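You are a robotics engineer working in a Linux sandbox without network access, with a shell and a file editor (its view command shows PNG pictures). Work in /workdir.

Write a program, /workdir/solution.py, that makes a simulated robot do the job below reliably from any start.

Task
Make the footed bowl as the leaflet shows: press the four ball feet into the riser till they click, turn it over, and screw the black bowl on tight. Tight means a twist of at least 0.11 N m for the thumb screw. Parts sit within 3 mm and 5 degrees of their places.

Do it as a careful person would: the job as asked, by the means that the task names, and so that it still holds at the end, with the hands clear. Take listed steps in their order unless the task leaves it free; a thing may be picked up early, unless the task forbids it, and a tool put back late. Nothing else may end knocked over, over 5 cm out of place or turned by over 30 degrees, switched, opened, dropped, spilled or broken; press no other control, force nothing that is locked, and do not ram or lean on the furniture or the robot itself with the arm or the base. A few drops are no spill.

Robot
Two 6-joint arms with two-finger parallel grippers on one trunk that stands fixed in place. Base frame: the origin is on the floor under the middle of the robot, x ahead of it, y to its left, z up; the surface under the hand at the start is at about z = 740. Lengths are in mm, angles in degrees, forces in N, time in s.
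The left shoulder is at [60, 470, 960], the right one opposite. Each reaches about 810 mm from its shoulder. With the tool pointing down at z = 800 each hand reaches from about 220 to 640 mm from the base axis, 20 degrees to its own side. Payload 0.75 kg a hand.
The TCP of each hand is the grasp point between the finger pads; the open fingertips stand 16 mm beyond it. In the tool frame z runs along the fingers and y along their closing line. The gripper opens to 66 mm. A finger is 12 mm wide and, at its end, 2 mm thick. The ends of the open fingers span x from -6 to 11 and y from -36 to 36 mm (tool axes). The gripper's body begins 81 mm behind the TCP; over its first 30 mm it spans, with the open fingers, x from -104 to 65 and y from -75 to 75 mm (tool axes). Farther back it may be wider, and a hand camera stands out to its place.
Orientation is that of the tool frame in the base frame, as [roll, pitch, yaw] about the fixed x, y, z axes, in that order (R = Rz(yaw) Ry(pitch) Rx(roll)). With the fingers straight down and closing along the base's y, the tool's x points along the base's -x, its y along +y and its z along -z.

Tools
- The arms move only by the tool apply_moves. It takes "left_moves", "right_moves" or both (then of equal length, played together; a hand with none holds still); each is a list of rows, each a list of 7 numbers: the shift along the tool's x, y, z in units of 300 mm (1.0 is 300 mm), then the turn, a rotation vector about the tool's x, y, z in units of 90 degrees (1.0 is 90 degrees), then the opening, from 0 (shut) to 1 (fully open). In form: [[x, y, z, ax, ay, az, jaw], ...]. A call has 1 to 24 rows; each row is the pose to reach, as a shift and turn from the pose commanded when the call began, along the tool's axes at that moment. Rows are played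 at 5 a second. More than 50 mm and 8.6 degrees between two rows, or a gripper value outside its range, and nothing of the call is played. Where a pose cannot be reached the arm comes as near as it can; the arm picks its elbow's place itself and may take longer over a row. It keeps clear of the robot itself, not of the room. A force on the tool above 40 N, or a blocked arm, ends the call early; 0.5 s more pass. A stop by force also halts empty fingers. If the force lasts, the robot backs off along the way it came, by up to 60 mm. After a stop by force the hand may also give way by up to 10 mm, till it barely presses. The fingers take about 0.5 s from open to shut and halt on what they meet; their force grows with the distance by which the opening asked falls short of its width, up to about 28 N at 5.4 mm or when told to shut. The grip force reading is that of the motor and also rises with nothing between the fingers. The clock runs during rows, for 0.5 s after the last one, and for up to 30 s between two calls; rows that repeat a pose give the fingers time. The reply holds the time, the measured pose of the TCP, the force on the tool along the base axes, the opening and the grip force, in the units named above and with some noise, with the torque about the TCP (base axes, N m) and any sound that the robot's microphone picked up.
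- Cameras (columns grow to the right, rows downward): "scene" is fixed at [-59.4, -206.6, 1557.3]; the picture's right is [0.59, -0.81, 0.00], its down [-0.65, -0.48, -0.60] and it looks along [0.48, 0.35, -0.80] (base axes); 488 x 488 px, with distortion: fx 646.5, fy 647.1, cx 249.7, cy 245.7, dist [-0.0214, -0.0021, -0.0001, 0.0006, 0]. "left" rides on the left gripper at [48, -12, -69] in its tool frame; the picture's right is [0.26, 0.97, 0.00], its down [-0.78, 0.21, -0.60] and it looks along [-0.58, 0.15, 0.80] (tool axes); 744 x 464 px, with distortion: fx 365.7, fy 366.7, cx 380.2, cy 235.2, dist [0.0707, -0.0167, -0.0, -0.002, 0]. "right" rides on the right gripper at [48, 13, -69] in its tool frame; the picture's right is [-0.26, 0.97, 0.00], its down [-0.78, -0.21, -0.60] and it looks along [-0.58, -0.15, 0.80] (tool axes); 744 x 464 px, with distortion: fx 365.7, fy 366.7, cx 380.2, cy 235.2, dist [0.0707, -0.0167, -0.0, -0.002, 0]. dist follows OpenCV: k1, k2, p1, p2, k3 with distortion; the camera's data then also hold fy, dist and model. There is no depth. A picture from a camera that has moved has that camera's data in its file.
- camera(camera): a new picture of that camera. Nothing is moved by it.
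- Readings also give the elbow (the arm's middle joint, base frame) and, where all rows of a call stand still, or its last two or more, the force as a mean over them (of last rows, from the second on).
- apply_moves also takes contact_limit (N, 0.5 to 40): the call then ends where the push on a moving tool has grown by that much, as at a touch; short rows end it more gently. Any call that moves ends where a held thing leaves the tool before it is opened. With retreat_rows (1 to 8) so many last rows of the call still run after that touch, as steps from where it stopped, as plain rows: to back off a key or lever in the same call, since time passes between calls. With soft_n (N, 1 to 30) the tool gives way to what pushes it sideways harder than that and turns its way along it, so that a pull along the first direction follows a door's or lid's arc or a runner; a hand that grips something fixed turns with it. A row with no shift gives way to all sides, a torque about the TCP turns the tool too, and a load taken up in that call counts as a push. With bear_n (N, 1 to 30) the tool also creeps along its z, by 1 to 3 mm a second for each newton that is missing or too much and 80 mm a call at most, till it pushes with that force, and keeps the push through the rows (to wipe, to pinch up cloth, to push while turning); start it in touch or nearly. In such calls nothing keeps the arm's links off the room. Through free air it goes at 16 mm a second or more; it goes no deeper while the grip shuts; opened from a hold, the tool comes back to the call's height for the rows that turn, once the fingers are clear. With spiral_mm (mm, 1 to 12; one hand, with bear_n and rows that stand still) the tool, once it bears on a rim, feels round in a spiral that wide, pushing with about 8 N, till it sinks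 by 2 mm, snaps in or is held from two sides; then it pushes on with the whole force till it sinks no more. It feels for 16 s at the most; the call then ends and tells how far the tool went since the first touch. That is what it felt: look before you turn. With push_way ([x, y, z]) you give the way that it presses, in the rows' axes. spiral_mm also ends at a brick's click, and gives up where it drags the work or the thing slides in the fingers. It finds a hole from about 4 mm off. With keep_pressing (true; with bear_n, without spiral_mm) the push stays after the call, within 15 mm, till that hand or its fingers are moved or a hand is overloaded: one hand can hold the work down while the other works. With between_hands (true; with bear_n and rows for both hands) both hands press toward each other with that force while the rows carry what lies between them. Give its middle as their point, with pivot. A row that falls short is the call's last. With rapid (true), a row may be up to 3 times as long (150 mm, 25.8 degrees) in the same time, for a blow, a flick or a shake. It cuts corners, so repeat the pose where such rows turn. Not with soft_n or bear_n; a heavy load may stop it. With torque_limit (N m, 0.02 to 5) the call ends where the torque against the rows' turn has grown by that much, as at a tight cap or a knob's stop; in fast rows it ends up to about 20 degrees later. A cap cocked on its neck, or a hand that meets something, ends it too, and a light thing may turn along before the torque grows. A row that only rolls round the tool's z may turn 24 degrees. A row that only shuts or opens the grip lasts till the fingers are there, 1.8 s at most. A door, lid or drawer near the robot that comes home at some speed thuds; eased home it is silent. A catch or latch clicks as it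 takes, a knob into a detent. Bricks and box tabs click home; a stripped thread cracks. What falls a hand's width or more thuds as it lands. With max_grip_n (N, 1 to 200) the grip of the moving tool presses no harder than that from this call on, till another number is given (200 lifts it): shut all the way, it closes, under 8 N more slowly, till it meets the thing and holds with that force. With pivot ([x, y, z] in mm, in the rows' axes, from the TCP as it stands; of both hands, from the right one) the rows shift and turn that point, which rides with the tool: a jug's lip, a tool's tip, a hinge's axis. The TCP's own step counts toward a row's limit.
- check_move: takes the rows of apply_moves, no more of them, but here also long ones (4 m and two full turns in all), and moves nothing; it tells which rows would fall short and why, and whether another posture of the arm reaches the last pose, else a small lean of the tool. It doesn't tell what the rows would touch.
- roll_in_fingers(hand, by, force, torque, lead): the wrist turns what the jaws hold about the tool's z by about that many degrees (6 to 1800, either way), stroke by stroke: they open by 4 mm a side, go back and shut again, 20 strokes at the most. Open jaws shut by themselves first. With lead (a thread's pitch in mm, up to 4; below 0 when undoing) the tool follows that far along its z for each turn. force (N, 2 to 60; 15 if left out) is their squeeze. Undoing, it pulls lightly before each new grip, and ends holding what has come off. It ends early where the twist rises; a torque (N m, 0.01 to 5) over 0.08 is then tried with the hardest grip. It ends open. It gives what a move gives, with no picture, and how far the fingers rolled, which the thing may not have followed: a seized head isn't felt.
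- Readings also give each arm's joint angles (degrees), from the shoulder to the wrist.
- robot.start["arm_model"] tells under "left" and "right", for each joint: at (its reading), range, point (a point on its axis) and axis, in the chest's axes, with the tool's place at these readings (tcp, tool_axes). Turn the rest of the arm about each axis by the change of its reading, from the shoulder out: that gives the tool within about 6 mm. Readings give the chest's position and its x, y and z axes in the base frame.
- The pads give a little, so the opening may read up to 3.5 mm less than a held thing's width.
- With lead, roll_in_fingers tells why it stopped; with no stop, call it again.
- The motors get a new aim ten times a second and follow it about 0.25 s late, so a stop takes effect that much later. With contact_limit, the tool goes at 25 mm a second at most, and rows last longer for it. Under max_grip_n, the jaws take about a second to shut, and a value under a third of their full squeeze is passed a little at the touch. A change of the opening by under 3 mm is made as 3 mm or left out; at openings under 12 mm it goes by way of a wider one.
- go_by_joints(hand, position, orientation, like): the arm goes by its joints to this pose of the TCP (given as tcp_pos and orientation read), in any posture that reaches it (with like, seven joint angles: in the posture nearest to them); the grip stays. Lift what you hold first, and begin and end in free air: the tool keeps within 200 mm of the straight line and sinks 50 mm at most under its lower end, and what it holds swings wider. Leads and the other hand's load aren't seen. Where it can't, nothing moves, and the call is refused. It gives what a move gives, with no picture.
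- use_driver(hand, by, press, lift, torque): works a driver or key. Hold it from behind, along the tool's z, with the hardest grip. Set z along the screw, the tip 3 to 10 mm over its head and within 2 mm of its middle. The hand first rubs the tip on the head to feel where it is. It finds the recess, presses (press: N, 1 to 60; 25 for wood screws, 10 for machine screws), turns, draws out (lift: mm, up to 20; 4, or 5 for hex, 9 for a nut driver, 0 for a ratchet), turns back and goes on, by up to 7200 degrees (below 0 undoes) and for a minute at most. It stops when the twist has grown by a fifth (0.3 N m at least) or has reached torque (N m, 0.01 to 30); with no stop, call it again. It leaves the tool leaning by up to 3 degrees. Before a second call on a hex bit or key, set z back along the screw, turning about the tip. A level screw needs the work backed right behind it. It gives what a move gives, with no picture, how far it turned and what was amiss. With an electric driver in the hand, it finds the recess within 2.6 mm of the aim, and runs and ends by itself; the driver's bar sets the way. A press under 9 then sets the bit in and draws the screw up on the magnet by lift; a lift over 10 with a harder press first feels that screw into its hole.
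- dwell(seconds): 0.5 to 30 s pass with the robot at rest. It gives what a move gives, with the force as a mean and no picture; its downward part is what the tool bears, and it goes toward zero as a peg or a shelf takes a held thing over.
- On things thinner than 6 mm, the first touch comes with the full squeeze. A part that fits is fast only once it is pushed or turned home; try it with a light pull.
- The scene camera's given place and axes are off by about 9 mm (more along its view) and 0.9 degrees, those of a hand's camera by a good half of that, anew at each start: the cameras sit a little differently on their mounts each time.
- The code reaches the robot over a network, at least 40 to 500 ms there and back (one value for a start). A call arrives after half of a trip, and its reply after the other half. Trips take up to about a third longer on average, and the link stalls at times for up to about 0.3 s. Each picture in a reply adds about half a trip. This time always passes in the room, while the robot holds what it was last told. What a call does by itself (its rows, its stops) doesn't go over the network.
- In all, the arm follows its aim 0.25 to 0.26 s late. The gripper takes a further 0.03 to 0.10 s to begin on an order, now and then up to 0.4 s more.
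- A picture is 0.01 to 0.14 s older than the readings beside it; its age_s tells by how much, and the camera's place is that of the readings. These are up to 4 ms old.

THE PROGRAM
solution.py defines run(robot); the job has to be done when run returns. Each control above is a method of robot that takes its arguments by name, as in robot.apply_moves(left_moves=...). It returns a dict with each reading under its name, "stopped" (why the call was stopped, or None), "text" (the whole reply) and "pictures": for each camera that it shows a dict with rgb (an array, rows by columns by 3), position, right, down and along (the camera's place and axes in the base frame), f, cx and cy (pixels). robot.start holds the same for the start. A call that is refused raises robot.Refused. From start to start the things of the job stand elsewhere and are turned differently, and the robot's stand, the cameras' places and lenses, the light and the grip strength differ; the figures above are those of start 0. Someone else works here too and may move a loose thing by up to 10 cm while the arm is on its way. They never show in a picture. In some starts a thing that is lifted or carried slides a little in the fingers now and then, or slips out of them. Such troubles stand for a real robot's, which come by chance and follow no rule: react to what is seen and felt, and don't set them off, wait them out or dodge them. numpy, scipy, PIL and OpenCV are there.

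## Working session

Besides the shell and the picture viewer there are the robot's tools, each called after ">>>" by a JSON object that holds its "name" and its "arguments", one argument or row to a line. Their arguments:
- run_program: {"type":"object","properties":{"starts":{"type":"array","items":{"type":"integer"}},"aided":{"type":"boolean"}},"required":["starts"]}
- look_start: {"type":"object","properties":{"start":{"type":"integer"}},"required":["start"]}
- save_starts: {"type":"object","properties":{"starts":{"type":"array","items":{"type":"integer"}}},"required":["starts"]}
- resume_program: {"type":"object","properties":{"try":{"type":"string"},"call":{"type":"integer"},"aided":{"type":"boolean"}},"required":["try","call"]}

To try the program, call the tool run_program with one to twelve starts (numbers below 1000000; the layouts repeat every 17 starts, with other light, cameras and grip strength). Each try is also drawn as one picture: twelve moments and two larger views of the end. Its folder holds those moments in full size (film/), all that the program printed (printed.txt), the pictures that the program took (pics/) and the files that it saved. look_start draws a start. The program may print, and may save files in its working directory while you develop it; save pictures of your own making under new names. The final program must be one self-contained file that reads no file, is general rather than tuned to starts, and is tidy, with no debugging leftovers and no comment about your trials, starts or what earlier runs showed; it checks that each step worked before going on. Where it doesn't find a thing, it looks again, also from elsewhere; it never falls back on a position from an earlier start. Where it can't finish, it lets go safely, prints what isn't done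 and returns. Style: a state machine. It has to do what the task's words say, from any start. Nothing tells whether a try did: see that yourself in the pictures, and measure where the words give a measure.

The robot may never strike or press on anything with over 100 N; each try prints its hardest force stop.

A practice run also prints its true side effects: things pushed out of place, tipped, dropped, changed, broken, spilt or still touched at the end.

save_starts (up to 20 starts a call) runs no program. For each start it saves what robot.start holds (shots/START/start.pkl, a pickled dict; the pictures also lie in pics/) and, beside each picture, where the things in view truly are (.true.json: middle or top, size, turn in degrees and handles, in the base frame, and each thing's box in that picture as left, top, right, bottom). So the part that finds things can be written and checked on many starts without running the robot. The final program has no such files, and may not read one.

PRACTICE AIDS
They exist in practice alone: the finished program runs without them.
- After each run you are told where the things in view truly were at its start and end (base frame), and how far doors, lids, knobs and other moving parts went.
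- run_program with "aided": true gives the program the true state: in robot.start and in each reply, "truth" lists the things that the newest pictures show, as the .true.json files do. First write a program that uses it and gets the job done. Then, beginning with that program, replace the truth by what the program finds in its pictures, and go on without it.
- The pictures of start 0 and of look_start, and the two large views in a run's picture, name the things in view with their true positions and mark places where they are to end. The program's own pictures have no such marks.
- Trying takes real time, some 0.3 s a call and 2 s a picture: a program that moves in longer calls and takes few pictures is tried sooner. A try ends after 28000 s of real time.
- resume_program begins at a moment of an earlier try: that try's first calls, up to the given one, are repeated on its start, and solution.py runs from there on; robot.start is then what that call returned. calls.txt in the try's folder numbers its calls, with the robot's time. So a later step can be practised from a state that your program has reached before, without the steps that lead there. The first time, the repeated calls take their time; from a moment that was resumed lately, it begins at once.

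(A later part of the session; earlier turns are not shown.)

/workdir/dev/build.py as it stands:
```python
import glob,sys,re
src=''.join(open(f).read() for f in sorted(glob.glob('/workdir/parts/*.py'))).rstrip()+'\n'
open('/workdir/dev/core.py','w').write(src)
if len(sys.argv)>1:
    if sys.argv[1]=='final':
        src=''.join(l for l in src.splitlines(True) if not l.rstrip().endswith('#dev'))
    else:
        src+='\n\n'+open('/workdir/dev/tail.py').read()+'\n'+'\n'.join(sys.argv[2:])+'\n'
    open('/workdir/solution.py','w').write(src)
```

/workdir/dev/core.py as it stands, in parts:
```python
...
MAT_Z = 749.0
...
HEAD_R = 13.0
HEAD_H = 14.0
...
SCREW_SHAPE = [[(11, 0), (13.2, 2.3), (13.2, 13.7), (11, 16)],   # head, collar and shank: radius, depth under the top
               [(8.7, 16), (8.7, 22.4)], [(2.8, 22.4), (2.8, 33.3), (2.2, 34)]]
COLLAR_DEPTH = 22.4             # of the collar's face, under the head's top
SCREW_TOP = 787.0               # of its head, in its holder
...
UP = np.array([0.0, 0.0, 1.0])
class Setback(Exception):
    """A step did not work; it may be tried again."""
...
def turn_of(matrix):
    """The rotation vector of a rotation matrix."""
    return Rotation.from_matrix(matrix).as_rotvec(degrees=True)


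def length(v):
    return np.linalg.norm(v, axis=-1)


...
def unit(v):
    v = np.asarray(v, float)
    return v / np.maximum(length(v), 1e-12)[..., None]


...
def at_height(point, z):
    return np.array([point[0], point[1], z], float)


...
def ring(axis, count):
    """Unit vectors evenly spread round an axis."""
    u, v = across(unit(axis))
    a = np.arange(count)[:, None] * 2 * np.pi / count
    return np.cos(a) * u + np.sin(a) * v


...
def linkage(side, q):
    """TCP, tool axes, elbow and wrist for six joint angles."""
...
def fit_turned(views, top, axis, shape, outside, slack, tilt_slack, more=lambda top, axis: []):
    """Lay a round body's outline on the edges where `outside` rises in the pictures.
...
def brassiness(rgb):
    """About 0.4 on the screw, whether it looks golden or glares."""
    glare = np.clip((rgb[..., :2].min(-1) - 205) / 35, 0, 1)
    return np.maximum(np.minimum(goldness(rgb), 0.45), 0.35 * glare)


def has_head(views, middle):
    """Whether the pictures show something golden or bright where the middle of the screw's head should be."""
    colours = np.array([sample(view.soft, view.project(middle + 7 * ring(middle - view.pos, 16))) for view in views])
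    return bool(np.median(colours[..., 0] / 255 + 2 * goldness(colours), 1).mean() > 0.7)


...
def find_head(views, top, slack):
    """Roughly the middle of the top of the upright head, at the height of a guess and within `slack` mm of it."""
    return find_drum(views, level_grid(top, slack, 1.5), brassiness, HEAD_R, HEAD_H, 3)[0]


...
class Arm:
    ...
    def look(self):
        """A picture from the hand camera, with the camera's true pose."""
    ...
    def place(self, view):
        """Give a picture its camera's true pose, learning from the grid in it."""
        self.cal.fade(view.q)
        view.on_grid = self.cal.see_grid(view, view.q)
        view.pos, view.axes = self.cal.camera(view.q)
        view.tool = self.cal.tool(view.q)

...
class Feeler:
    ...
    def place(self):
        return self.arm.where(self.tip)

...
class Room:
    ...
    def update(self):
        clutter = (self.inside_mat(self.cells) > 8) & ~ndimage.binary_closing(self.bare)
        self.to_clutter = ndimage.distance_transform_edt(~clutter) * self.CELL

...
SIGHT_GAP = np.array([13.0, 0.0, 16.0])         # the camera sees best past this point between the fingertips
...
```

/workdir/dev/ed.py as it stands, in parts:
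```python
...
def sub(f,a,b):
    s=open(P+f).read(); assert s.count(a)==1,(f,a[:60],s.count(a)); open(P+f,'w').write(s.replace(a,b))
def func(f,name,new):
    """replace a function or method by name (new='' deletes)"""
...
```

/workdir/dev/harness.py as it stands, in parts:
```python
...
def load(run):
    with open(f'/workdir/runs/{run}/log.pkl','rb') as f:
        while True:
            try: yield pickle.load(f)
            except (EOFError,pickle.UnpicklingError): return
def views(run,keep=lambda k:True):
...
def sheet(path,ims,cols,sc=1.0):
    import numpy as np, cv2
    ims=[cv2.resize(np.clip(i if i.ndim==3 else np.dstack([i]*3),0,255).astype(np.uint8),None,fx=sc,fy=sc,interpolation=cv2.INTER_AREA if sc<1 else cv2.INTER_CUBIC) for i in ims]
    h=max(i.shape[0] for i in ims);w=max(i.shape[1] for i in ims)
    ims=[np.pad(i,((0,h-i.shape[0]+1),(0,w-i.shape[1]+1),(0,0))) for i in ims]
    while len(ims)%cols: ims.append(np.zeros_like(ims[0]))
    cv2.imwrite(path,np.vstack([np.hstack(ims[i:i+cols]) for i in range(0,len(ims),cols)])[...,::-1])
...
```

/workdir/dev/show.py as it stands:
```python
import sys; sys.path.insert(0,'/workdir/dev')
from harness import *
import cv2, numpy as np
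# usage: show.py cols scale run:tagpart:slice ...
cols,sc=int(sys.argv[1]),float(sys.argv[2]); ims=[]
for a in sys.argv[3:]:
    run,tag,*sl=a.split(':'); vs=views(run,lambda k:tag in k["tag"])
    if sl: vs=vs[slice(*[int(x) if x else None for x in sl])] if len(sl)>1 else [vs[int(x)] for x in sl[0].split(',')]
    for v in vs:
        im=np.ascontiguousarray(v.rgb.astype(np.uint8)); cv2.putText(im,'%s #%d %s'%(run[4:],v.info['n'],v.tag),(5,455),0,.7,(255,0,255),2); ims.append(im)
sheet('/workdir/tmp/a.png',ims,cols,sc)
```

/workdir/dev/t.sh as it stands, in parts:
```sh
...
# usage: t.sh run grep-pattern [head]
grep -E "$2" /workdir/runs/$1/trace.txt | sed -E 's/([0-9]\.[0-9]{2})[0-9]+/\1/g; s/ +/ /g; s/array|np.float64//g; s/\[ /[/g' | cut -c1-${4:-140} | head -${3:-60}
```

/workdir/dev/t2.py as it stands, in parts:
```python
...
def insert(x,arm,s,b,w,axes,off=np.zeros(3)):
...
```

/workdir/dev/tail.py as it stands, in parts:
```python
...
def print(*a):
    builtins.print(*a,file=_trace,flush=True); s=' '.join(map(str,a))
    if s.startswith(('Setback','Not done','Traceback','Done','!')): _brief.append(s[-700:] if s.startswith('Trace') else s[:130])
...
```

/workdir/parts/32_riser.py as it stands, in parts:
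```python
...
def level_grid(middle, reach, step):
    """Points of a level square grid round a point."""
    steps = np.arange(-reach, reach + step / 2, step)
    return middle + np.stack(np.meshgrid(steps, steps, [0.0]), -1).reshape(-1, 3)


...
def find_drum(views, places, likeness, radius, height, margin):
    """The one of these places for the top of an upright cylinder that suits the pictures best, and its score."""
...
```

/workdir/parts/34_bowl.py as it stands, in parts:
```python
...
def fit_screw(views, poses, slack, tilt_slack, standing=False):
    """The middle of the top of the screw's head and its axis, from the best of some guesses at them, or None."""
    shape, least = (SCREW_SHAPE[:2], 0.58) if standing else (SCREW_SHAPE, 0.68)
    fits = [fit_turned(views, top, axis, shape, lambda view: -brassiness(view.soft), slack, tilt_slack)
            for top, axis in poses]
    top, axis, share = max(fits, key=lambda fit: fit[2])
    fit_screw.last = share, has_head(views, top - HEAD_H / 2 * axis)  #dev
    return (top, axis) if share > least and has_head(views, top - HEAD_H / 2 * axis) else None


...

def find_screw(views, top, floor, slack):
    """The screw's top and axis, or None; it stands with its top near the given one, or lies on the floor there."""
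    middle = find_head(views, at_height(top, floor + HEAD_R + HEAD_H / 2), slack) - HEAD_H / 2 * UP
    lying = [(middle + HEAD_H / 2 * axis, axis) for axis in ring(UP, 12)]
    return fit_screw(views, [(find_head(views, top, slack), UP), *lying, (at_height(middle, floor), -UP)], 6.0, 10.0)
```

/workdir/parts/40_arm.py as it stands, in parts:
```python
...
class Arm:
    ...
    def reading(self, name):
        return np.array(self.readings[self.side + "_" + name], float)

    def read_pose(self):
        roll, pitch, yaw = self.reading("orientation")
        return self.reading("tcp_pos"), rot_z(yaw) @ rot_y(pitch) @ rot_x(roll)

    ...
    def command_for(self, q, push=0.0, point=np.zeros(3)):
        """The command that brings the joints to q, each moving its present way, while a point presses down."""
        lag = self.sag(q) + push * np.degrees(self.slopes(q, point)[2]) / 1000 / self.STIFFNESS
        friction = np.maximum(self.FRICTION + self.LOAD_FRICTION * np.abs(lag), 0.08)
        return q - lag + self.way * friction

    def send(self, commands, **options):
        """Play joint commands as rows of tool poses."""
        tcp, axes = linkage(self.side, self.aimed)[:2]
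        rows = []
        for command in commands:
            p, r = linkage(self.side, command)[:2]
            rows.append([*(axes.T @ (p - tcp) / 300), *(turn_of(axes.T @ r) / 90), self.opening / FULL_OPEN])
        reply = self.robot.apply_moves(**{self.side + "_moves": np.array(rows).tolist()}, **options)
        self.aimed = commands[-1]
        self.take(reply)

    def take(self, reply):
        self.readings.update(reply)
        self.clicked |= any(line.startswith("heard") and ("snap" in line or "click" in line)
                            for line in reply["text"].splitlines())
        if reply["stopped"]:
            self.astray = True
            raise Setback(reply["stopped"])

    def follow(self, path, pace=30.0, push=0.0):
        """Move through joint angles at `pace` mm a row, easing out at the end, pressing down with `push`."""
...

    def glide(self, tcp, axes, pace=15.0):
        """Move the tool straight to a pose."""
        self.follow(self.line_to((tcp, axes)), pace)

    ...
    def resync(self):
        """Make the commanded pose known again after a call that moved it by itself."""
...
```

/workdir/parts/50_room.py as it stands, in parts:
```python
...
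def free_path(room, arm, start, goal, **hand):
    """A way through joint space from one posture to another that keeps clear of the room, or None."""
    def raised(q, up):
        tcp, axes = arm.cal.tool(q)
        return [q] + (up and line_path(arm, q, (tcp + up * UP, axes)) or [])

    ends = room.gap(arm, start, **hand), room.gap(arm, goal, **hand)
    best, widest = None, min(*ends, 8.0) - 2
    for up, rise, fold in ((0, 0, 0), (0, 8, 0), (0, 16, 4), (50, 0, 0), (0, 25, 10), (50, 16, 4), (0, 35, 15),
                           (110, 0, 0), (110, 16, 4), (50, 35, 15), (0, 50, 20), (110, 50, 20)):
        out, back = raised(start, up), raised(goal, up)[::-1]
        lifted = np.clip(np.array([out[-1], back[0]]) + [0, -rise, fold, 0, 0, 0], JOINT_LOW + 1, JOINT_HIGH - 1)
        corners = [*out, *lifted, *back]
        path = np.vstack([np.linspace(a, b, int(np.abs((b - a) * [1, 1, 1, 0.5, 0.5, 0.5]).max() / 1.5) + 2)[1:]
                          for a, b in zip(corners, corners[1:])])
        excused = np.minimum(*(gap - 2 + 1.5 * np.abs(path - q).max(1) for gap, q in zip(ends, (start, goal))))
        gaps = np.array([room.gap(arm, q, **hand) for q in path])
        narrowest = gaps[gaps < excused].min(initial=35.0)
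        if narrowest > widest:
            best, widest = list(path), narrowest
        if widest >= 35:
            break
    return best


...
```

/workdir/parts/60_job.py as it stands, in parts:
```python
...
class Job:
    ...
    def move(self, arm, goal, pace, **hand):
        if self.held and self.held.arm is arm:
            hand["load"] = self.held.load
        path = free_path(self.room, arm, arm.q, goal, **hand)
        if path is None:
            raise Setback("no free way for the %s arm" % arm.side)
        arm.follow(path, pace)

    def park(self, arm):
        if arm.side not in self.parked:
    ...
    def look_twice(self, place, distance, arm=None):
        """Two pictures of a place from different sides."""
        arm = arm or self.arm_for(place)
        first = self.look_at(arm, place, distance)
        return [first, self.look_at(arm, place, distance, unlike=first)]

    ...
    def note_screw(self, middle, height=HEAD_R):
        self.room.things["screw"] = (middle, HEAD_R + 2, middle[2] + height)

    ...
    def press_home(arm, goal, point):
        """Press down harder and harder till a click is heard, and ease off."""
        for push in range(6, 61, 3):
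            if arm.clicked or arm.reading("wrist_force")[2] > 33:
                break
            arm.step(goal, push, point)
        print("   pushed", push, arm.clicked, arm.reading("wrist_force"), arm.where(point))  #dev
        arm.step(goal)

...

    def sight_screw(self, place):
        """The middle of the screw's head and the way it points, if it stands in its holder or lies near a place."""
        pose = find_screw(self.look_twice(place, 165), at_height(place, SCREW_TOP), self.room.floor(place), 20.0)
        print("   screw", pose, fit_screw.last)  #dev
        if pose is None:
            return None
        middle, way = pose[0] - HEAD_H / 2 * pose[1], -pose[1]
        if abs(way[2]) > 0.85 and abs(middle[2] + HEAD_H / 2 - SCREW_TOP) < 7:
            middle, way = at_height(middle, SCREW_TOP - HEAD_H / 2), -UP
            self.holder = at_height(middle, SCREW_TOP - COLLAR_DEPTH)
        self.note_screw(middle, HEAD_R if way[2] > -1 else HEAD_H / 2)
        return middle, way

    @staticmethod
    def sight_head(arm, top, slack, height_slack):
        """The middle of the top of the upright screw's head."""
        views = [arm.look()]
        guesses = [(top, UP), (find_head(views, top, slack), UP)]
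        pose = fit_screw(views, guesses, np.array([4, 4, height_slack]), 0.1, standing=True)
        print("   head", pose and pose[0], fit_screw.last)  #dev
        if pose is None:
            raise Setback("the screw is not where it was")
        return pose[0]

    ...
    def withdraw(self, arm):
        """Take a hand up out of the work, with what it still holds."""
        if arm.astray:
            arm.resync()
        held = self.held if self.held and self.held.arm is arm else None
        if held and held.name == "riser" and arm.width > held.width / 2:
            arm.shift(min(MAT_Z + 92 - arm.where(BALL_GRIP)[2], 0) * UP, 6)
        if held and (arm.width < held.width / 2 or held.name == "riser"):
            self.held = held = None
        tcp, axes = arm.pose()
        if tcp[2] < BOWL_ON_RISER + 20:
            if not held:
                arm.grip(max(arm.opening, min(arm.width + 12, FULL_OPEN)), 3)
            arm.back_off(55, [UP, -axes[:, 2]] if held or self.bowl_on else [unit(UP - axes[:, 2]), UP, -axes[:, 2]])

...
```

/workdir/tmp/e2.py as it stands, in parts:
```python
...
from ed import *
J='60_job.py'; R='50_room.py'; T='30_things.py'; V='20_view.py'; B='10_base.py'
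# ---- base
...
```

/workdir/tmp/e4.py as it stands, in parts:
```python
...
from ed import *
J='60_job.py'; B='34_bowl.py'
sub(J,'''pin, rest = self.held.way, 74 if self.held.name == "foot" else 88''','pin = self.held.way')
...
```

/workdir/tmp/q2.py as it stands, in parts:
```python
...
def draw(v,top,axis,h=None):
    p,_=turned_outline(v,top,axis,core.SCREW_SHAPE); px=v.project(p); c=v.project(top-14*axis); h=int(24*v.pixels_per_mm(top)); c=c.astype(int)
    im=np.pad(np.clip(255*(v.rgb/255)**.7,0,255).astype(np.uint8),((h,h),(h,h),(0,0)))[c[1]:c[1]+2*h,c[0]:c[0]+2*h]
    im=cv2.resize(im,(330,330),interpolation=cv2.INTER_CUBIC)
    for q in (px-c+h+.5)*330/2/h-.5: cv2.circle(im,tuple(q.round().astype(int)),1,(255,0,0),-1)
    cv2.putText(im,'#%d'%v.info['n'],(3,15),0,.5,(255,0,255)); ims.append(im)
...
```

```bash
cd /workdir; cat dev/ed.py; python3 - <<'E'
import sys; sys.path.insert(0,'/workdir/dev')
from ed import sub, func
A='40_arm.py'; J='60_job.py'
sub(A,'''    def send(self, commands, **options):''','''    def lead(self):
        """How far the commanded TCP lies beyond the measured one."""
        return length(linkage(self.side, self.aimed)[0] - self.reading("tcp_pos"))

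    def send(self, commands):''')
sub(A,'''np.array(rows).tolist()}, **options)''','''np.array(rows).tolist()})''')
sub(A,'''        if reply["stopped"]:
            self.astray = True
            raise Setback(reply["stopped"])
''','''        if reply["stopped"] or "out of reach" in reply["text"]:
            self.astray = True
            raise Setback(reply["stopped"] or "the %s arm fell short" % self.side)
''')
sub(A,'''    def glide(self, tcp, axes, pace=15.0):''','''    def journey(self, path, pace):
        """Follow a way through free air and see that the hand arrives; rows cannot lead through a straight wrist."""
        if path[0, 4] * path[-1, 4] < 0:
            first, last = np.flatnonzero(np.abs(path[:, 4]) < 15)[[0, -1]]
            self.follow(path[:first + 1], pace)
            with suppress(self.robot.Refused):
                self.go_by_joints(path[last])
            path = path[last:]
        self.follow(path, pace)
        (tcp, axes), (wanted_tcp, wanted_axes) = self.read_pose(), linkage(self.side, path[-1])[:2]
        if length(tcp - wanted_tcp) > 28 or length(turn_of(axes @ wanted_axes.T)) > 5:
            self.astray = True
            raise Setback("the %s hand did not arrive" % self.side)

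    def glide(self, tcp, axes, pace=15.0):''')
func(A,'resync','''    def go_by_joints(self, q):
        """Go to a posture by the joints; this also makes the commanded pose known again."""
        self.way = np.zeros(6)
        command = self.command_for(q)
        tcp, axes = linkage(self.side, command)[:2]
        orientation = Rotation.from_matrix(axes).as_euler("xyz", degrees=True)
        self.take(self.robot.go_by_joints(hand=self.side, position=tcp.tolist(), orientation=orientation.tolist(),
                                          like=np.insert(command, 2, 0).tolist()))
        self.aimed, self.goal, self.astray = command, q, False
''')
sub(J,'''        arm.follow(path, pace)

    def park''','''        arm.journey(path, pace)

    def park''')
sub(J,'''            arm.resync()''','''            arm.go_by_joints(arm.q)''')
sub(J,'''            if arm.clicked or arm.reading("wrist_force")[2] > 33:''','''            if arm.clicked or arm.reading("wrist_force")[2] > 33 or arm.lead() > 56:''')
sub('50_room.py','best, widest = list(path), narrowest','best, widest = path, narrowest')
E
grep -n "free_path\|resync" parts/*.py; sed -n 296,312p parts/40_arm.py; python3 dev/show.py 4 0.6 034_start21:sight_screw:0:2 2>&1 | tail -1; python3 - <<'E'
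import sys; sys.path.insert(0,'/workdir/dev')
from harness import *
import collections
print(collections.Counter(v.tag for v in views('034_start39')))
E
```

```text
P='/workdir/parts/'
def sub(f,a,b):
    s=open(P+f).read(); assert s.count(a)==1,(f,a[:60],s.count(a)); open(P+f,'w').write(s.replace(a,b))
def func(f,name,new):
    """replace a function or method by name (new='' deletes)"""
    import re
    L=open(P+f).read().split('\n'); idx=[i for i,l in enumerate(L) if re.match(r'\s*def %s\('%name,l)]; assert len(idx)==1,(f,name,idx)
    i=idx[0]; ind=len(L[i])-len(L[i].lstrip()); j=i+1
    while j<len(L) and (not L[j].strip() or len(L[j])-len(L[j].lstrip())>ind): j+=1
    while not L[j-1].strip(): j-=1
    if not new:
        while j<len(L) and not L[j].strip(): j+=1
    L[i:j]=new.strip('\n').split('\n') if new else []
    open(P+f,'w').write('\n'.join(L))
parts/50_room.py:165:def free_path(room, arm, start, goal, **hand):
parts/60_job.py:105:        path = free_path(self.room, arm, arm.q, goal, **hand)
            (p, r), (p0, r0) = linkage(self.side, command)[:2], linkage(self.side, last)[:2]
            parts = int(max(length(p - p0) / 45, length(turn_of(r @ r0.T)) / 8)) + 1
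            out += [last + (command - last) * (k + 1) / parts for k in range(parts)]
            last = command
        return out

    def go_by_joints(self, q):
        """Go to a posture by the joints; this also makes the commanded pose known again."""
        self.way = np.zeros(6)
        command = self.command_for(q)
        tcp, axes = linkage(self.side, command)[:2]
        orientation = Rotation.from_matrix(axes).as_euler("xyz", degrees=True)
        self.take(self.robot.go_by_joints(hand=self.side, position=tcp.tolist(), orientation=orientation.tolist(),
                                          like=np.insert(command, 2, 0).tolist()))
        self.aimed, self.goal, self.astray = command, q, False

    def grip(self, opening, rows=2):
ValueError: max() iterable argument is empty
Counter({'sweep<survey': 56, 'look_at<look_twice': 44, 'pick_up<take_foot': 21, 'sight_head<tighten': 10, 'look_at<check_riser': 5, 'take_foot<attempt': 5, 'fit_foot<attempt': 4, 'feel_into<fit_foot': 4, 'lay_down<attempt': 3, 'measure_bowl<set_bowl': 3, 'sight_head<take_screw': 2, 'set_screw<attempt': 2, 'turn_over<attempt': 1, 'look_at<check_top': 1, 'take_bowl<attempt': 1, 'sight_riser_past_bowl<set_bowl': 1, 'feel_into<set_screw': 1})
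```

```bash
cd /workdir; cat tmp/q2.py | head -30; cat > tmp/r5.py <<'E'
import sys,glob,os,re; sys.path.insert(0,'/workdir/dev')
from harness import *
import numpy as np, core, pickle
from core import *
np.set_printoptions(precision=1,suppress=True,linewidth=200)
out=[]
for run in sorted(glob.glob('runs/034_*')):
    run=os.path.basename(run); T=open('runs/%s/trace.txt'%run).read()
    st=[(int(m[2]),m[1]) for m in re.finditer(r'-- (\w+) #(\d+)',T)]
    vs=views(run,lambda k:k['tag']=='look_at<look_twice')
    pairs=[(a,b) for a,b in zip(vs[::2],vs[1::2])]
    cnt=0
    for a,b in pairs:
        s=[n for k,n in st if k<a.info['n']][-1]
        if s not in('SURVEY','TAKE_SCREW','TAKE_FOOT'): continue
        def aim(v):
            tcp,ax=v.tool; d=unit(tcp+ax@SIGHT_GAP-v.pos); return v.pos+165*d
        p=(aim(a)+aim(b))/2
        if s=='TAKE_FOOT':
            cnt+=1
            if cnt>3: continue
        out.append((run,a.info['n'],s,p,[{k:v for k,v in x.__dict__.items() if k not in('rgb','soft','light','info','truth')} for x in (a,b)]))
    print(run,[(o[1],o[2][:6],o[3].round().astype(int).tolist()) for o in out if o[0]==run and o[2]!='TAKE_FOOT'])
pickle.dump(out,open('tmp/screwset.pkl','wb'))
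E
python3 dev/build.py; python3 tmp/r5.py | cut -c1-420; ls -la tmp/screwset.pkl
```

```text
import sys; sys.path.insert(0,'/workdir/dev')
from harness import *
import numpy as np, core, re, time
from core import *
np.set_printoptions(precision=1,suppress=True,linewidth=220)
ims=[]
def draw(v,top,axis,h=None):
    p,_=turned_outline(v,top,axis,core.SCREW_SHAPE); px=v.project(p); c=v.project(top-14*axis); h=int(24*v.pixels_per_mm(top)); c=c.astype(int)
    im=np.pad(np.clip(255*(v.rgb/255)**.7,0,255).astype(np.uint8),((h,h),(h,h),(0,0)))[c[1]:c[1]+2*h,c[0]:c[0]+2*h]
    im=cv2.resize(im,(330,330),interpolation=cv2.INTER_CUBIC)
    for q in (px-c+h+.5)*330/2/h-.5: cv2.circle(im,tuple(q.round().astype(int)),1,(255,0,0),-1)
    cv2.putText(im,'#%d'%v.info['n'],(3,15),0,.5,(255,0,255)); ims.append(im)
if __name__=='__main__':
  for ns in ((434,437),(451,454)):
    vs=views('030_start20',lambda k:k['n'] in ns); c=np.array([420,204,805.]); t0=time.time()
    top,ax,sh=fit_screw(vs,[(c+7*level(a),level(a)) for a in np.arange(0,360,30.)],7.0,20.); print(top,ax,sh,time.time()-t0)
    for v in vs: draw(v,top,ax)
  for run,ns in (('030_start20',(391,)),('030_start33',(665,817)),('030_start3',(354,))):
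    for v in views(run,lambda k:k['n'] in ns):
        tcp,ax=v.tool; w=ax@rot_y(24)@UP; top,a,sh=fit_screw([v],[(tcp+ax@HEAD_GRIP-7*w,-w)],4.0,6.); print((top-7*a-tcp)@ax,-a@ax*57.3,sh); draw(v,top,a)
  sheet('tmp/a.png',ims,4,1)
034_start15 [(42, 'SURVEY', [481, -74, 773]), (49, 'SURVEY', [542, 40, 750]), (56, 'SURVEY', [560, -37, 755]), (63, 'SURVEY', [428, -18, 749]), (67, 'SURVEY', [304, -78, 748]), (258, 'SURVEY', [484, -76, 773])]
034_start16 [(41, 'SURVEY', [438, -139, 778]), (898, 'TAKE_S', [439, -137, 776])]
034_start18 [(44, 'SURVEY', [497, 29, 787]), (546, 'TAKE_S', [501, 24, 791])]
034_start19 [(40, 'SURVEY', [518, -116, 780])]
034_start21 [(41, 'SURVEY', [492, 8, 783]), (46, 'SURVEY', [527, 207, 766]), (51, 'SURVEY', [543, 28, 762]), (57, 'SURVEY', [541, 120, 765]), (63, 'SURVEY', [474, -92, 754]), (176, 'SURVEY', [491, 6, 788]), (181, 'SURVEY', [388, 190, 770]), (186, 'SURVEY', [545, 28, 769]), (192, 'SURVEY', [474, -89, 756])]
034_start24 [(42, 'SURVEY', [398, -17, 779]), (610, 'TAKE_S', [400, -19, 780]), (639, 'SURVEY', [397, -16, 780]), (649, 'TAKE_S', [400, -21, 779]), (711, 'TAKE_S', [401, -18, 780]), (772, 'TAKE_S', [401, -18, 780]), (801, 'SURVEY', [398, -17, 782]), (811, 'TAKE_S', [400, -19, 778])]
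034_start25 [(40, 'SURVEY', [480, -76, 779]), (923, 'TAKE_S', [479, -75, 780])]
034_start27 [(42, 'SURVEY', [415, -32, 783]), (374, 'TAKE_S', [419, -37, 774])]
034_start31 [(44, 'SURVEY', [456, 81, 778]), (556, 'TAKE_S', [459, 82, 778])]
034_start39 [(41, 'SURVEY', [417, 46, 789]), (343, 'TAKE_S', [419, 44, 790]), (370, 'SURVEY', [418, 43, 790]), (400, 'SURVEY', [424, 32, 772]), (410, 'TAKE_S', [418, 43, 790]), (437, 'SURVEY', [416, 45, 789]), (467, 'SURVEY', [420, 36, 770]), (477, 'TAKE_S', [419, 43, 790])]
-rw-r--r-- 1 agent agent 198974092 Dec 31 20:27 tmp/screwset.pkl
```

```bash
cd /workdir; cat > tmp/r6.py <<'E'
import sys; sys.path.insert(0,'/workdir/dev'); sys.path.insert(0,'/workdir/tmp')
from harness import *
import numpy as np, core, pickle, functools, cv2
from core import *
import q2
class V(core.View):
    rgb=functools.cached_property(lambda v:v.raw.astype(np.float32))
    soft=functools.cached_property(lambda v:cv2.GaussianBlur(v.rgb,(0,0),1.0))
    light=functools.cached_property(lambda v:cv2.GaussianBlur(255*(v.rgb/255)**2.2,(0,0),1.0))
def items():
    for run,n,s,p,ds in pickle.load(open('/workdir/tmp/screwset.pkl','rb')):
        vs=[]
        for d in ds: v=V.__new__(V); v.__dict__.update(d); v.info=dict(n=n); vs.append(v)
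        yield run[9:],n,s,p,vs
if __name__=='__main__':
    for run,n,s,p,vs in items():
        if (run,n) in (('21',41),('39',343),('24',610),('15',42),('21',192),('39',400)):
            top=find_head(vs,at_height(p,SCREW_TOP),20.)
            r=[fit_turned(vs,top,UP,sh,lambda view:-brassiness(view.soft),6.,t) for sh,t in ((SCREW_SHAPE,10.),(SCREW_SHAPE[:2],0.1))]
            print(run,n,top,*['%s %s %.2f'%x for x in r])
            for v in vs: q2.draw(v,*r[1][:2])
    sheet('tmp/a.png',q2.ims,4,1)
E
python3 tmp/r6.py
```

```text
15 42 [480.2 -77.5 787. ] [480.  -78.  785.8] [-0.1 -0.1  1. ] 0.77 [481.  -76.8 784.3] [-0. -0.  1.] 0.68
21 41 [498.5   4.1 787. ] [502.    1.7 784.7] [-0. -0.  1.] 0.61 [502.1   1.8 784.9] [-0. -0.  1.] 0.70
21 192 [469.1 -98.6 787. ] [466.3 -99.2 787. ] [-0.7  0.3  0.7] 0.20 [ 468.1 -100.4  790.3] [-0. -0.  1.] 0.20
24 610 [399.9 -18.5 787. ] [401.4 -16.9 785.5] [0.1 0.1 1. ] 0.54 [401.2 -17.7 784.5] [-0.  0.  1.] 0.65
39 343 [419.6  43.2 787. ] [421.1  44.  785.9] [0.1 0.2 1. ] 0.56 [420.8  42.8 785.2] [-0.  0.  1.] 0.64
39 400 [420.5  42.  787. ] [420.4  42.3 786.1] [ 0.  -0.1  1. ] 0.69 [420.4  42.6 785.7] [ 0. -0.  1.] 0.76
```

View /workdir/tmp/a.png

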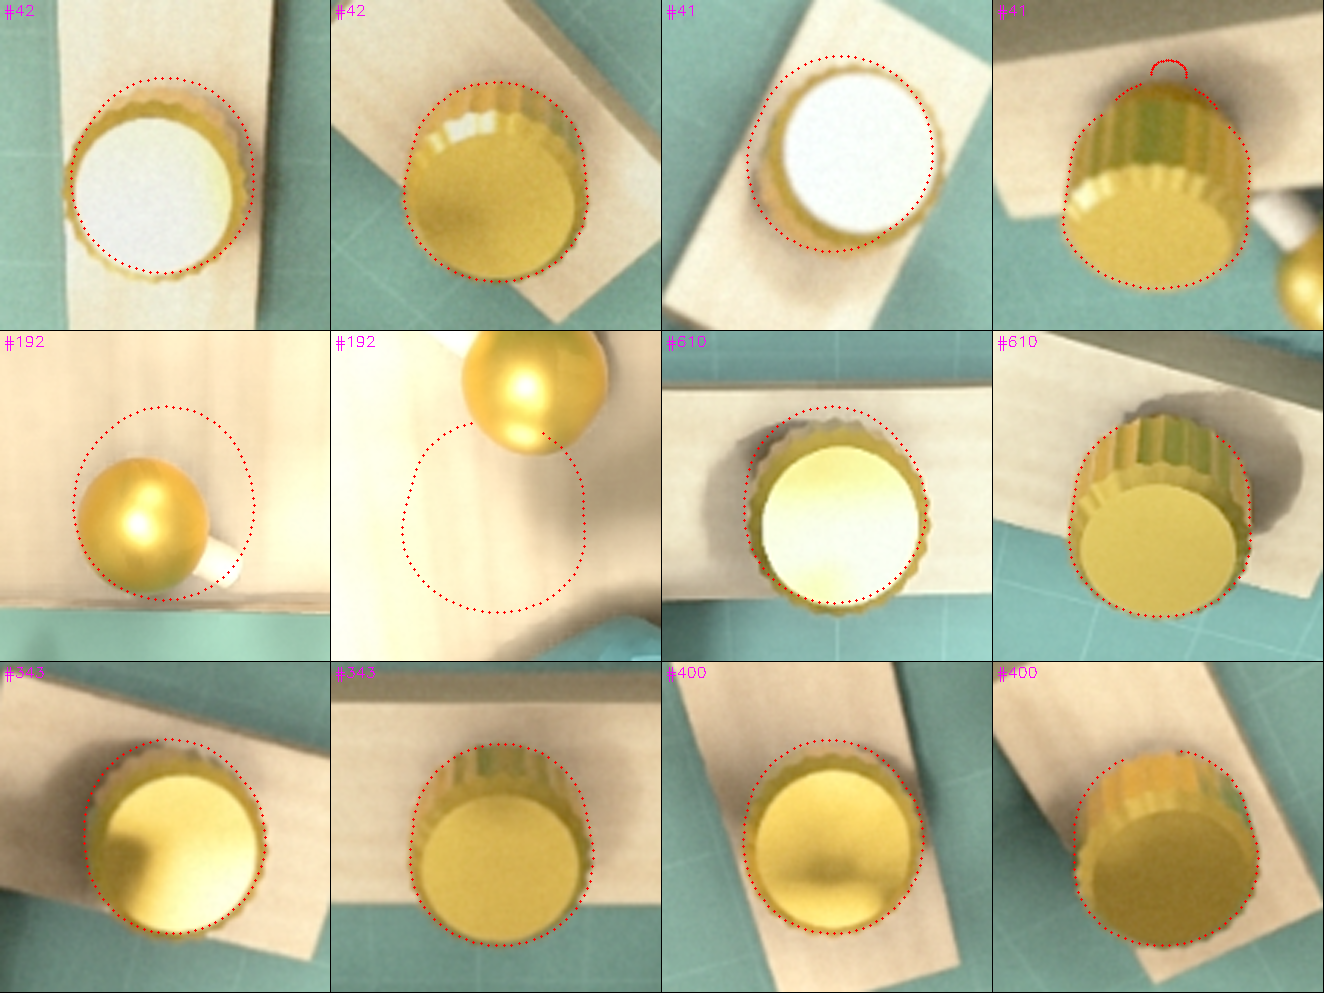

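```bash
cd /workdir; cat > tmp/r7.py <<'E'
import sys; sys.path.insert(0,'/workdir/tmp')
from r6 import *
pos=[];neg=[]
for run,n,s,p,vs in items():
    top,score=find_drum(vs, level_grid(at_height(p,SCREW_TOP), 20., 1.5), brassiness, HEAD_R, HEAD_H, 3)
    t,a,sh=fit_turned(vs,top,UP,SCREW_SHAPE[:2],lambda view:-brassiness(view.soft),6.,0.1)
    both=min(has_head([v],t-7*UP) for v in vs)
    r='%s#%d %.2f %.2f z%.0f %d'%(run[-2:],n,score,sh,t[2],both)
    (pos if s!='TAKE_FOOT' and (p[2]>771 or (run[-2:],n)==('39',467)) else neg).append(r)
print('POS',' | '.join(pos)); print('NEG',' | '.join(neg))
E
python3 tmp/r7.py; sed -n '/^def find_drum/,/^def /p' parts/32_riser.py
```

```text
POS 15#42 0.24 0.68 z784 1 | 15#258 0.22 0.68 z784 1 | 16#41 0.25 0.61 z784 1 | 16#898 0.32 0.71 z785 1 | 18#44 0.27 0.84 z786 1 | 18#546 0.27 0.87 z786 1 | 19#40 0.30 0.79 z786 1 | 21#41 0.24 0.70 z785 1 | 21#176 0.23 0.73 z784 1 | 24#42 0.27 0.67 z785 1 | 24#610 0.29 0.65 z784 1 | 24#639 0.21 0.76 z786 1 | 24#649 0.29 0.76 z786 1 | 24#711 0.29 0.66 z785 1 | 24#772 0.29 0.67 z785 1 | 24#801 0.26 0.74 z786 1 | 24#811 0.29 0.73 z786 1 | 25#40 0.23 0.68 z785 1 | 25#923 0.32 0.82 z786 1 | 27#42 0.25 0.80 z786 1 | 27#374 0.26 0.71 z784 1 | 31#44 0.28 0.69 z784 1 | 31#556 0.31 0.76 z786 1 | 39#41 0.28 0.69 z784 1 | 39#343 0.30 0.64 z785 1 | 39#370 0.27 0.67 z783 1 | 39#400 0.32 0.76 z786 1 | 39#410 0.30 0.68 z784 1 | 39#437 0.27 0.67 z783 1 | 39#467 0.32 0.76 z786 1 | 39#477 0.29 0.64 z786 1
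NEG 15#49 0.13 0.27 z780 1 | 15#56 0.13 0.22 z779 1 | 15#63 0.13 0.25 z777 1 | 15#67 0.13 0.23 z780 1 | 15#74 0.14 0.23 z780 1 | 15#96 0.14 0.27 z779 1 | 15#136 0.14 0.28 z772 1 | 16#49 0.15 0.21 z782 1 | 16#92 0.16 0.23 z781 1 | 16#114 0.15 0.28 z780 1 | 18#50 0.15 0.27 z776 1 | 18#113 0.14 0.24 z777 1 | 18#134 0.14 0.28 z777 1 | 19#47 0.14 0.26 z780 1 | 19#70 0.14 0.25 z781 1 | 19#157 0.14 0.28 z781 1 | 21#46 0.12 0.32 z783 0 | 21#51 0.10 0.32 z774 1 | 21#57 0.14 0.25 z774 1 | 21#63 0.07 0.28 z769 1 | 21#71 0.12 0.23 z774 1 | 21#92 0.15 0.27 z778 1 | 21#133 0.13 0.30 z781 1 | 21#181 0.15 0.28 z779 1 | 21#186 0.12 0.28 z781 1 | 21#192 0.07 0.20 z790 1 | 24#48 0.15 0.25 z777 1 | 24#85 0.18 0.23 z782 1 | 24#104 0.17 0.25 z781 1 | 25#47 0.15 0.23 z779 1 | 25#89 0.15 0.26 z781 1 | 25#113 0.15 0.26 z780 1 | 27#48 0.16 0.23 z782 1 | 27#67 0.15 0.28 z779 1 | 27#102 0.15 0.27 z779 1 | 31#51 0.13 0.24 z777 1 | 31#72 0.16 0.23 z784 1 | 31#114 0.16 0.21 z785 1 | 39#48 0.14 0.26 z779 1 | 39#92 0.13 0.23 z778 1 | 39#114 0.13 0.26 z777 1
def find_drum(views, places, likeness, radius, height, margin):
    """The one of these places for the top of an upright cylinder that suits the pictures best, and its score."""
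    total, seen = np.zeros((len(places), 36)), np.zeros((len(places), 36))
    for view in views:
        image = likeness(view.soft)
        points, spokes = drum_outline(view, places, radius, height, 36)
        inner, outer = view.project(points - margin * spokes), view.project(points + margin * spokes)
        shown = view.shows(inner) & view.shows(outer) & (length(points - view.pos) < 450)
        total += (sample(image, inner) - sample(image, outer)) * shown
        seen += shown
    scores = (total / np.maximum(seen, 1)).mean(1)
    return places[scores.argmax()], scores.max()


def find_riser(views, places):
```

```bash
cd /workdir; python3 - <<'E'
import sys; sys.path.insert(0,'/workdir/dev')
from ed import sub, func
B='34_bowl.py'; J='60_job.py'
sub(B,'(SCREW_SHAPE[:2], 0.58)','(SCREW_SHAPE[:2], 0.5)')
func(B,'find_screw','''def find_standing_screw(views, top, slack, height_slack):
    """The middle of the top of the upright screw's head, near a guess, or None."""
    guesses = [(top, UP), (find_head(views, top, slack), UP)]
    pose = fit_screw(views, guesses, np.array([4, 4, height_slack]), 0.1, standing=True)
    return pose[0] if pose and abs(pose[0][2] - top[2]) < 7 else None


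def find_screw(views, top, floor, slack):
    """The screw's top and axis, or None; it stands with its top near the given one, or lies on the floor there."""
    middle = find_head(views, at_height(top, floor + HEAD_R + HEAD_H / 2), slack) - HEAD_H / 2 * UP
    lying = [(middle + HEAD_H / 2 * axis, axis) for axis in ring(UP, 12)]
    pose = fit_screw(views, [(find_head(views, top, slack), UP), *lying, (at_height(middle, floor), -UP)], 6.0, 10.0)
    return pose if pose and (pose[0] - HEAD_H / 2 * pose[1])[2] > floor - 5 else None
''')
func(J,'sight_screw','''    def sight_screw(self, place):
        """The middle of the screw's head and the way it points, if it stands in its holder or lies near a place."""
        views, floor = self.look_twice(place, 165), self.room.floor(place)
        top = find_standing_screw(views, at_height(place, SCREW_TOP), 20.0, 6.0) if floor <= MAT_Z else None
        print("   screw", top, fit_screw.last)  #dev
        if top is not None:
            self.holder = at_height(top, SCREW_TOP - COLLAR_DEPTH)
            self.note_screw(at_height(top, SCREW_TOP - HEAD_H / 2), HEAD_H / 2)
            return self.room.things["screw"][0], -UP
        pose = self.turned and find_screw(views, at_height(place, SCREW_TOP), floor, 20.0)
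        print("   loose screw", pose, fit_screw.last)  #dev
        if not pose:
            return None
        self.note_screw(pose[0] - HEAD_H / 2 * pose[1])
        return self.room.things["screw"][0], -pose[1]
''')
func(J,'sight_head','''    def sight_head(arm, top, slack, height_slack):
        """The middle of the top of the upright screw's head."""
        top = find_standing_screw([arm.look()], top, slack, height_slack)
        print("   head", top, fit_screw.last)  #dev
        if top is None:
            raise Setback("the screw is not where it was")
        return top
''')
E
grep -n -B2 -A3 "def sight_head" parts/60_job.py; for s in 21 24 25 16; do echo == $s; grep -B7 -E "Setback in (take_foot: a foot is|set_screw|finish|survey|fit_foot)" runs/034_start$s/trace.txt | sed -E 's/([0-9]\.[0-9]{2})[0-9]+/\1/g; s/ +/ /g; s/array|np.float64//g; s/\[ /[/g' | cut -c1-110 | head -42; done
```

```text
836-
837-    @staticmethod
838:    def sight_head(arm, top, slack, height_slack):
839-        """The middle of the top of the upright screw's head."""
840-        top = find_standing_screw([arm.look()], top, slack, height_slack)
841-        print("   head", top, fit_screw.last)  #dev
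== 21
riser [455. 195. 767.] 0.84
gold [497.2 0.5 780. ] [474.2 -91.6 752.1] [546.5 25. 761.1]
-- CHECK_RISER #331 t688
riser [451.5 192.9 767. ] 45.5 [True False False True] True []
-- TAKE_FOOT #334 t698
 raised 0.9
foot [544.5 24.9 761.1] tilt 67 heading -141 right carry lean 36 gap 3.6 cost 4.0
Setback in take_foot: a foot is not where it was
--
riser [455. 195. 767.] 0.85
gold [473.7 -91.4 752.1] [499.9 2.3 780. ] [547. 23.9 761.1]
-- CHECK_RISER #369 t779
riser [451.7 193.1 767. ] 45.5 [True False False True] True []
-- TAKE_FOOT #372 t789
 raised 0.7
foot [544.6 24.9 761.1] tilt 67 heading -141 right carry lean 45 gap 2.0 cost 4.6
Setback in take_foot: a foot is not where it was
--
riser [455. 195. 767.] 0.85
gold [497.2 -0.3 780. ] [474. -91.4 752.1] [547.4 24.5 761.1]
-- CHECK_RISER #437 t928
riser [451.7 193. 767. ] 45.0 [True False False True] True []
-- TAKE_FOOT #440 t938
 raised 0.6
foot [544.6 24.9 761.1] tilt 67 heading -141 right carry lean 36 gap 3.6 cost 4.1
Setback in take_foot: a foot is not where it was
== 24
 not in [0.5 -0.7 -2. ]
 hole [329.9 139.4 767. ]
 in hand [0.1 0.3 10.8] [3.1 -0.3 5.5] alpha 28.2 side -8.3 score 1.7
 not in [0.2 -1.1 -1.7]
 hole [330.5 139.8 767. ]
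 in hand [0.1 0.3 10.8] [3.1 -0.3 5.5] alpha 28.2 side -8.3 score 1.5
 not in [1. -1.3 -1.8]
Setback in fit_foot: the foot did not find its hole
--
-- TAKE_SCREW #647 t1331
 screw (([399.5, -18.2, 785.9]), ([-0., -0., 1.])) ((0.75), True)
screw left cost 3.2 [0.4 0. 0.9]
 head [400.3 -19.2 785. ] ((0.76), True)
 head [399.8 -18. 786.7] ((0.89), True)
-- SET_SCREW #663 t1368
 rim [366. 104.1 835. ] 31.81
Setback in set_screw: the bowl is not where it was
--
-- TAKE_SCREW #709 t1464
 screw (([399.6, -17.2, 786.3]), ([-0. , -0.1, 1. ])) ((0.76), True)
screw left cost 3.2 [0.4 0. 0.9]
 head [400.2 -17.9 784.8] ((0.78), True)
 head [400.1 -17.6 786.1] ((0.60), True)
-- SET_SCREW #723 t1501
 rim [365. 104.5 836.4] 30.0
Setback in set_screw: the bowl is not where it was
== 25
 not in [-0.6 0. 2.8]
 hole [461.8 138.4 767. ]
 in hand [7. 0.5 11. ] [8.1 0.2 8.5] alpha 39.0 side -9.7 score 1.3
 not in [1.4 -1.5 -0.6]
 hole [462. 137.3 767. ]
 in hand [6.8 0.5 10.9] [7.9 0.2 8.5] alpha 41.1 side -8.9 score 1.4
 not in [0.5 -0.3 0.5]
Setback in fit_foot: the foot did not find its hole
--
 lay at [310. 20. 761.1] cost 4.0 lean 39 tilt 96 heading -90
-- TAKE_FOOT #428 t701
 raised 0.1
foot [301. 12.1 761.1] tilt 69 heading -84 left fit lean 30 gap 12.6 cost 0.2
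 held at [4.9 0.7 9.4] 22.6
 in hand [4.9 0.8 9.4] [6.3 0.4 6.8] alpha 34.8 side 1.0 score 2.1
-- FIT_FOOT #446 t735
Setback in fit_foot: stopped in row 6 (left hand): the held thing left the tool; the commanded pose is now the
--
 not in [1.7 -1.3 -4.5]
 hole [409.2 145.8 767. ]
 in hand [5. 0.7 9.5] [6.4 0.4 6.7] alpha 34.9 side 0.6 score 1.6
 not in [1.4 -1.2 -0.3]
 hole [409.5 146.6 767. ]
 in hand [5. 0.8 9.5] [6.3 0.4 6.7] alpha 35.2 side 0.6 score 1.6
 not in [1.7 0.7 -0.8]
Setback in fit_foot: the foot did not find its hole
== 16
 not in [3.7 1.7 0.1]
 hole [415.1 27.2 767. ]
 in hand [4. 0.4 9. ] [5.5 -0.2 5.7] alpha 36.3 side -0.5 score 1.3
 not in [4.4 2. 0.1]
 hole [415. 27.1 767. ]
 in hand [4. 0.4 9. ] [5.6 -0.2 5.7] alpha 36.3 side -0.5 score 1.4
 not in [2.5 0.4 -0.6]
Setback in fit_foot: the foot did not find its hole
--
-- CHECK_RISER #374 t626
riser [389.7 58.5 767. ] 43.5 [False False False True] True []
-- PRESS_FEET #376 t630
 pushed 24 True [0. 0. 18.] [415.6 28.3 778.4]
-- CHECK_RISER #391 t650
riser [389.9 58.2 767. ] 43.5 [False False False True] True []
-- TAKE_FOOT #393 t652
Setback in take_foot: a foot is not where it was
--
-- TAKE_FOOT #687 t1130
 raised 0.3
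foot [531. -15.8 761.1] tilt 93 heading -94 right carry lean 36 gap 5.5 cost 2.0
 held at [4. 0. 9.] 22.9
-- LAY_DOWN #703 t1168
 lay at [280. 20. 761.1] cost 5.8 lean 4 tilt 125 heading -105
-- TAKE_FOOT #710 t1189
Setback in take_foot: a foot is not where it was
--
 stroke 270.0 idle 0.03 0.07 0.03 0.04 0.03 0.08 0.05 [1.1 -1. 11.8] 24.1
 head [278.8 83.9 813. ] ((0.86), True)
 stroke 270.0 idle 0.03 0.04 0.04 0.05 0.07 -0.01 0.21 [-0.8 -0.5 11. ] 24.1
 head [279.6 89.2 812.1] ((0.88), True)
 stroke 60.0 idle 0.03 0.28 0.32 [1.4 -1.2 17.1] 24.4
-- FINISH #1089 t1818
bowl [273.8 89.1 834.7] [-15. -10.9 54.2] 35.46
Setback in finish: the bowl is not where it was
-- RECOVER #1094 t1828
-- SURVEY #1094 t1828
left 6 views 0 on grid 4 unseen 0 17
right 4 views 4 on grid 4 unseen 0 15
bowl [585. 285. 799.] 0.27
riser [670. -260. 790.1] 0.11
Setback in survey: the riser was not seen
```

```bash
cd /workdir; sed -n '/-- TURN_OVER/,$p' runs/034_start16/trace.txt | sed -E 's/([0-9]\.[0-9]{2})[0-9]+/\1/g; s/ +/ /g; s/array|np.float64//g; s/\[ /[/g' | cut -c1-110 | grep -v "^ \[" | head -90; python3 - <<'E'
import sys; sys.path.insert(0,'/workdir/dev')
from harness import *
vs=views('034_start16',lambda k:k['n']>1040)
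print([(v.info['n'],v.tag[:10],v.side[0],int(v.on_grid)) for v in vs][:24])
ims=[]
import cv2,numpy as np
for v in vs[:12]:
    im=np.ascontiguousarray(v.raw); cv2.putText(im,'#%d %s'%(v.info['n'],v.tag),(5,455),0,.7,(255,0,255),2); ims.append(im)
sheet('/workdir/tmp/a.png',ims,3,0.6)
E
```

```text
-- TURN_OVER #845 t1422
 tip onto [288.7 58.7 754. ] -105 cost 1.9 ball [360.5 33.3 778. ] lean 12
-- CHECK_TOP #858 t1457
top [289.2 72.3 790.1] [289.5 72.1 790.1]
-- TAKE_BOWL #860 t1463
bowl [444.4 287.4 797.4] [0. 0.3 57.3] 100.0
 grasp cost 0.1 [0.2 0.2 -1. ] [5. 65.4 12.8]
 again [443.9 287.4 798.9] 100.0
-- SET_BOWL #873 t1490
 riser [288.8 72.6 790.1] was [289.2 72.3 790.1]
 in hand [6. 62.7 23.8] [9.9 -17.3 53.7] foot [14.6 47.6 70.7] 2.3
 in hand [5.5 63.2 25.2] [10.1 -16.7 53.9] foot [14.3 48.7 72.2] 2.3
 in hand [5.7 63.2 25.3] [10.1 -16.7 53.9] foot [14.5 48.7 72.3] 2.3
-- CHECK_BOWL #889 t1517
bowl [287. 66.7 835.6] [0.1 0.2 57.3] 91.48
-- TAKE_SCREW #894 t1528
 screw (([440.4, -137.4, 785.3]), ([0., 0., 1.])) ((0.77), True)
screw right cost 2.9 [0.4 0. 0.9]
 head [440.3 -138.5 785.1] ((0.86), True)
 head [440.2 -137.6 786.8] ((0.93), True)
-- SET_SCREW #912 t1567
 rim [287.1 66.5 836.4] 81.81
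 in hand [1.9 -0.6 7. ] [24. 0.1 52. ] [13.2 -0.5 31.5] ((1.0), True)
 hole [286.7 66.6 791.1]
 in hand [2.1 -0.5 5.9] [24. 0.1 52. ] [13.4 -0.4 30.4] ((1.0), True)
 in after 0 [0.3 1.2 -6.1]
-- TIGHTEN #936 t1600
 head [288.2 70. 817. ] ((0.98), True)
 head [288.2 69.6 817.5] ((0.88), True)
 stroke 270.0 idle 0.03 0.04 0.02 0.04 0.03 0.06 0.05 [0.9 -2.2 14.9] 24.1
 head [286.6 70.6 817.7] ((0.85), True)
 stroke 270.0 idle 0.03 0.00 0.07 -0.00 0.01 0.02 0.03 [1.2 -1.7 11.5] 24.1
 head [284.7 72.1 816.7] ((0.85), True)
 stroke 270.0 idle 0.03 0.08 0.02 0.06 0.02 0.04 0.00 [-1.2 -0.5 14.5] 24.4
 head [284.8 76.2 815.9] ((0.9), True)
 stroke 270.0 idle 0.03 0.04 0.08 0.03 0.05 0.03 0.03 [1.8 -2.6 11.5] 24.4
 head [281.8 78.9 815.2] ((0.88), True)
 stroke 270.0 idle 0.03 0.03 0.03 0.07 0.01 0.01 0.04 [2.5 -1.5 12.6] 24.1
 head [279.1 81.4 814.5] ((0.86), True)
 stroke 270.0 idle 0.03 0.03 0.01 0.08 0.03 0.03 0.01 [-0.2 -1.6 13.2] 24.1
 head [279.4 83.1 813.7] ((0.90), True)
 stroke 270.0 idle 0.03 0.07 0.03 0.04 0.03 0.08 0.05 [1.1 -1. 11.8] 24.1
 head [278.8 83.9 813. ] ((0.86), True)
 stroke 270.0 idle 0.03 0.04 0.04 0.05 0.07 -0.01 0.21 [-0.8 -0.5 11. ] 24.1
 head [279.6 89.2 812.1] ((0.88), True)
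 stroke 60.0 idle 0.03 0.28 0.32 [1.4 -1.2 17.1] 24.4
-- FINISH #1089 t1818
bowl [273.8 89.1 834.7] [-15. -10.9 54.2] 35.46
Setback in finish: the bowl is not where it was
-- RECOVER #1094 t1828
-- SURVEY #1094 t1828
left 6 views 0 on grid 4 unseen 0 17
right 4 views 4 on grid 4 unseen 0 15
bowl [585. 285. 799.] 0.27
riser [670. -260. 790.1] 0.11
Setback in survey: the riser was not seen
-- RECOVER #1116 t1865
-- SURVEY #1116 t1865
left 6 views 0 on grid 4 unseen 0 27
right 4 views 4 on grid 4 unseen 0 16
bowl [555. -75. 837.1] 0.32
riser [460. -365. 767.] 0.15
Setback in survey: the riser was not seen
-- RECOVER #1138 t1911
-- SURVEY #1138 t1911
left 7 views 3 on grid 4 unseen 0 12
right 4 views 4 on grid 4 unseen 0 4
bowl [545. -65. 837.1] 0.27
riser [475. -140. 767.] 0.11
Setback in survey: the riser was not seen
-- RECOVER #1163 t1965
-- SURVEY #1163 t1965
left 6 views 6 on grid 4 unseen 0 21
right 4 views 4 on grid 4 unseen 0 19
bowl [465. 215. 837.1] 0.99
gold
-- CHECK_BOWL #1186 t2016
bowl [460.6 214.5 835.5] [-0.1 0.3 57.3] 100.0
-- TIGHTEN #1192 t2034
 head [460.7 215.6 810.3] ((0.92), True)
-- FINISH #1201 t2050
bowl [460.6 214.3 835.7] [0.1 -0.1 57.3] 98.50
Done: the footed bowl is made.
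[(1045, 'sight_head', 'l', 0), (1061, 'sight_head', 'l', 0), (1078, 'sight_head', 'l', 0), (1091, 'look_at<lo', 'l', 0), (1094, 'look_at<lo', 'l', 0), (1096, 'sweep<surv', 'l', 0), (1098, 'sweep<surv', 'l', 0), (1100, 'sweep<surv', 'l', 0), (1102, 'sweep<surv', 'l', 0), (1104, 'sweep<surv', 'l', 0), (1107, 'sweep<surv', 'l', 0), (1110, 'sweep<surv', 'r', 1), (1112, 'sweep<surv', 'r', 1), (1114, 'sweep<surv', 'r', 1), (1116, 'sweep<surv', 'r', 1), (1119, 'sweep<surv', 'l', 0), (1121, 'sweep<surv', 'l', 0), (1123, 'sweep<surv', 'l', 0), (1125, 'sweep<surv', 'l', 0), (1127, 'sweep<surv', 'l', 0), (1129, 'sweep<surv', 'l', 0), (1132, 'sweep<surv', 'r', 1), (1134, 'sweep<surv', 'r', 1), (1136, 'sweep<surv', 'r', 1)]
```

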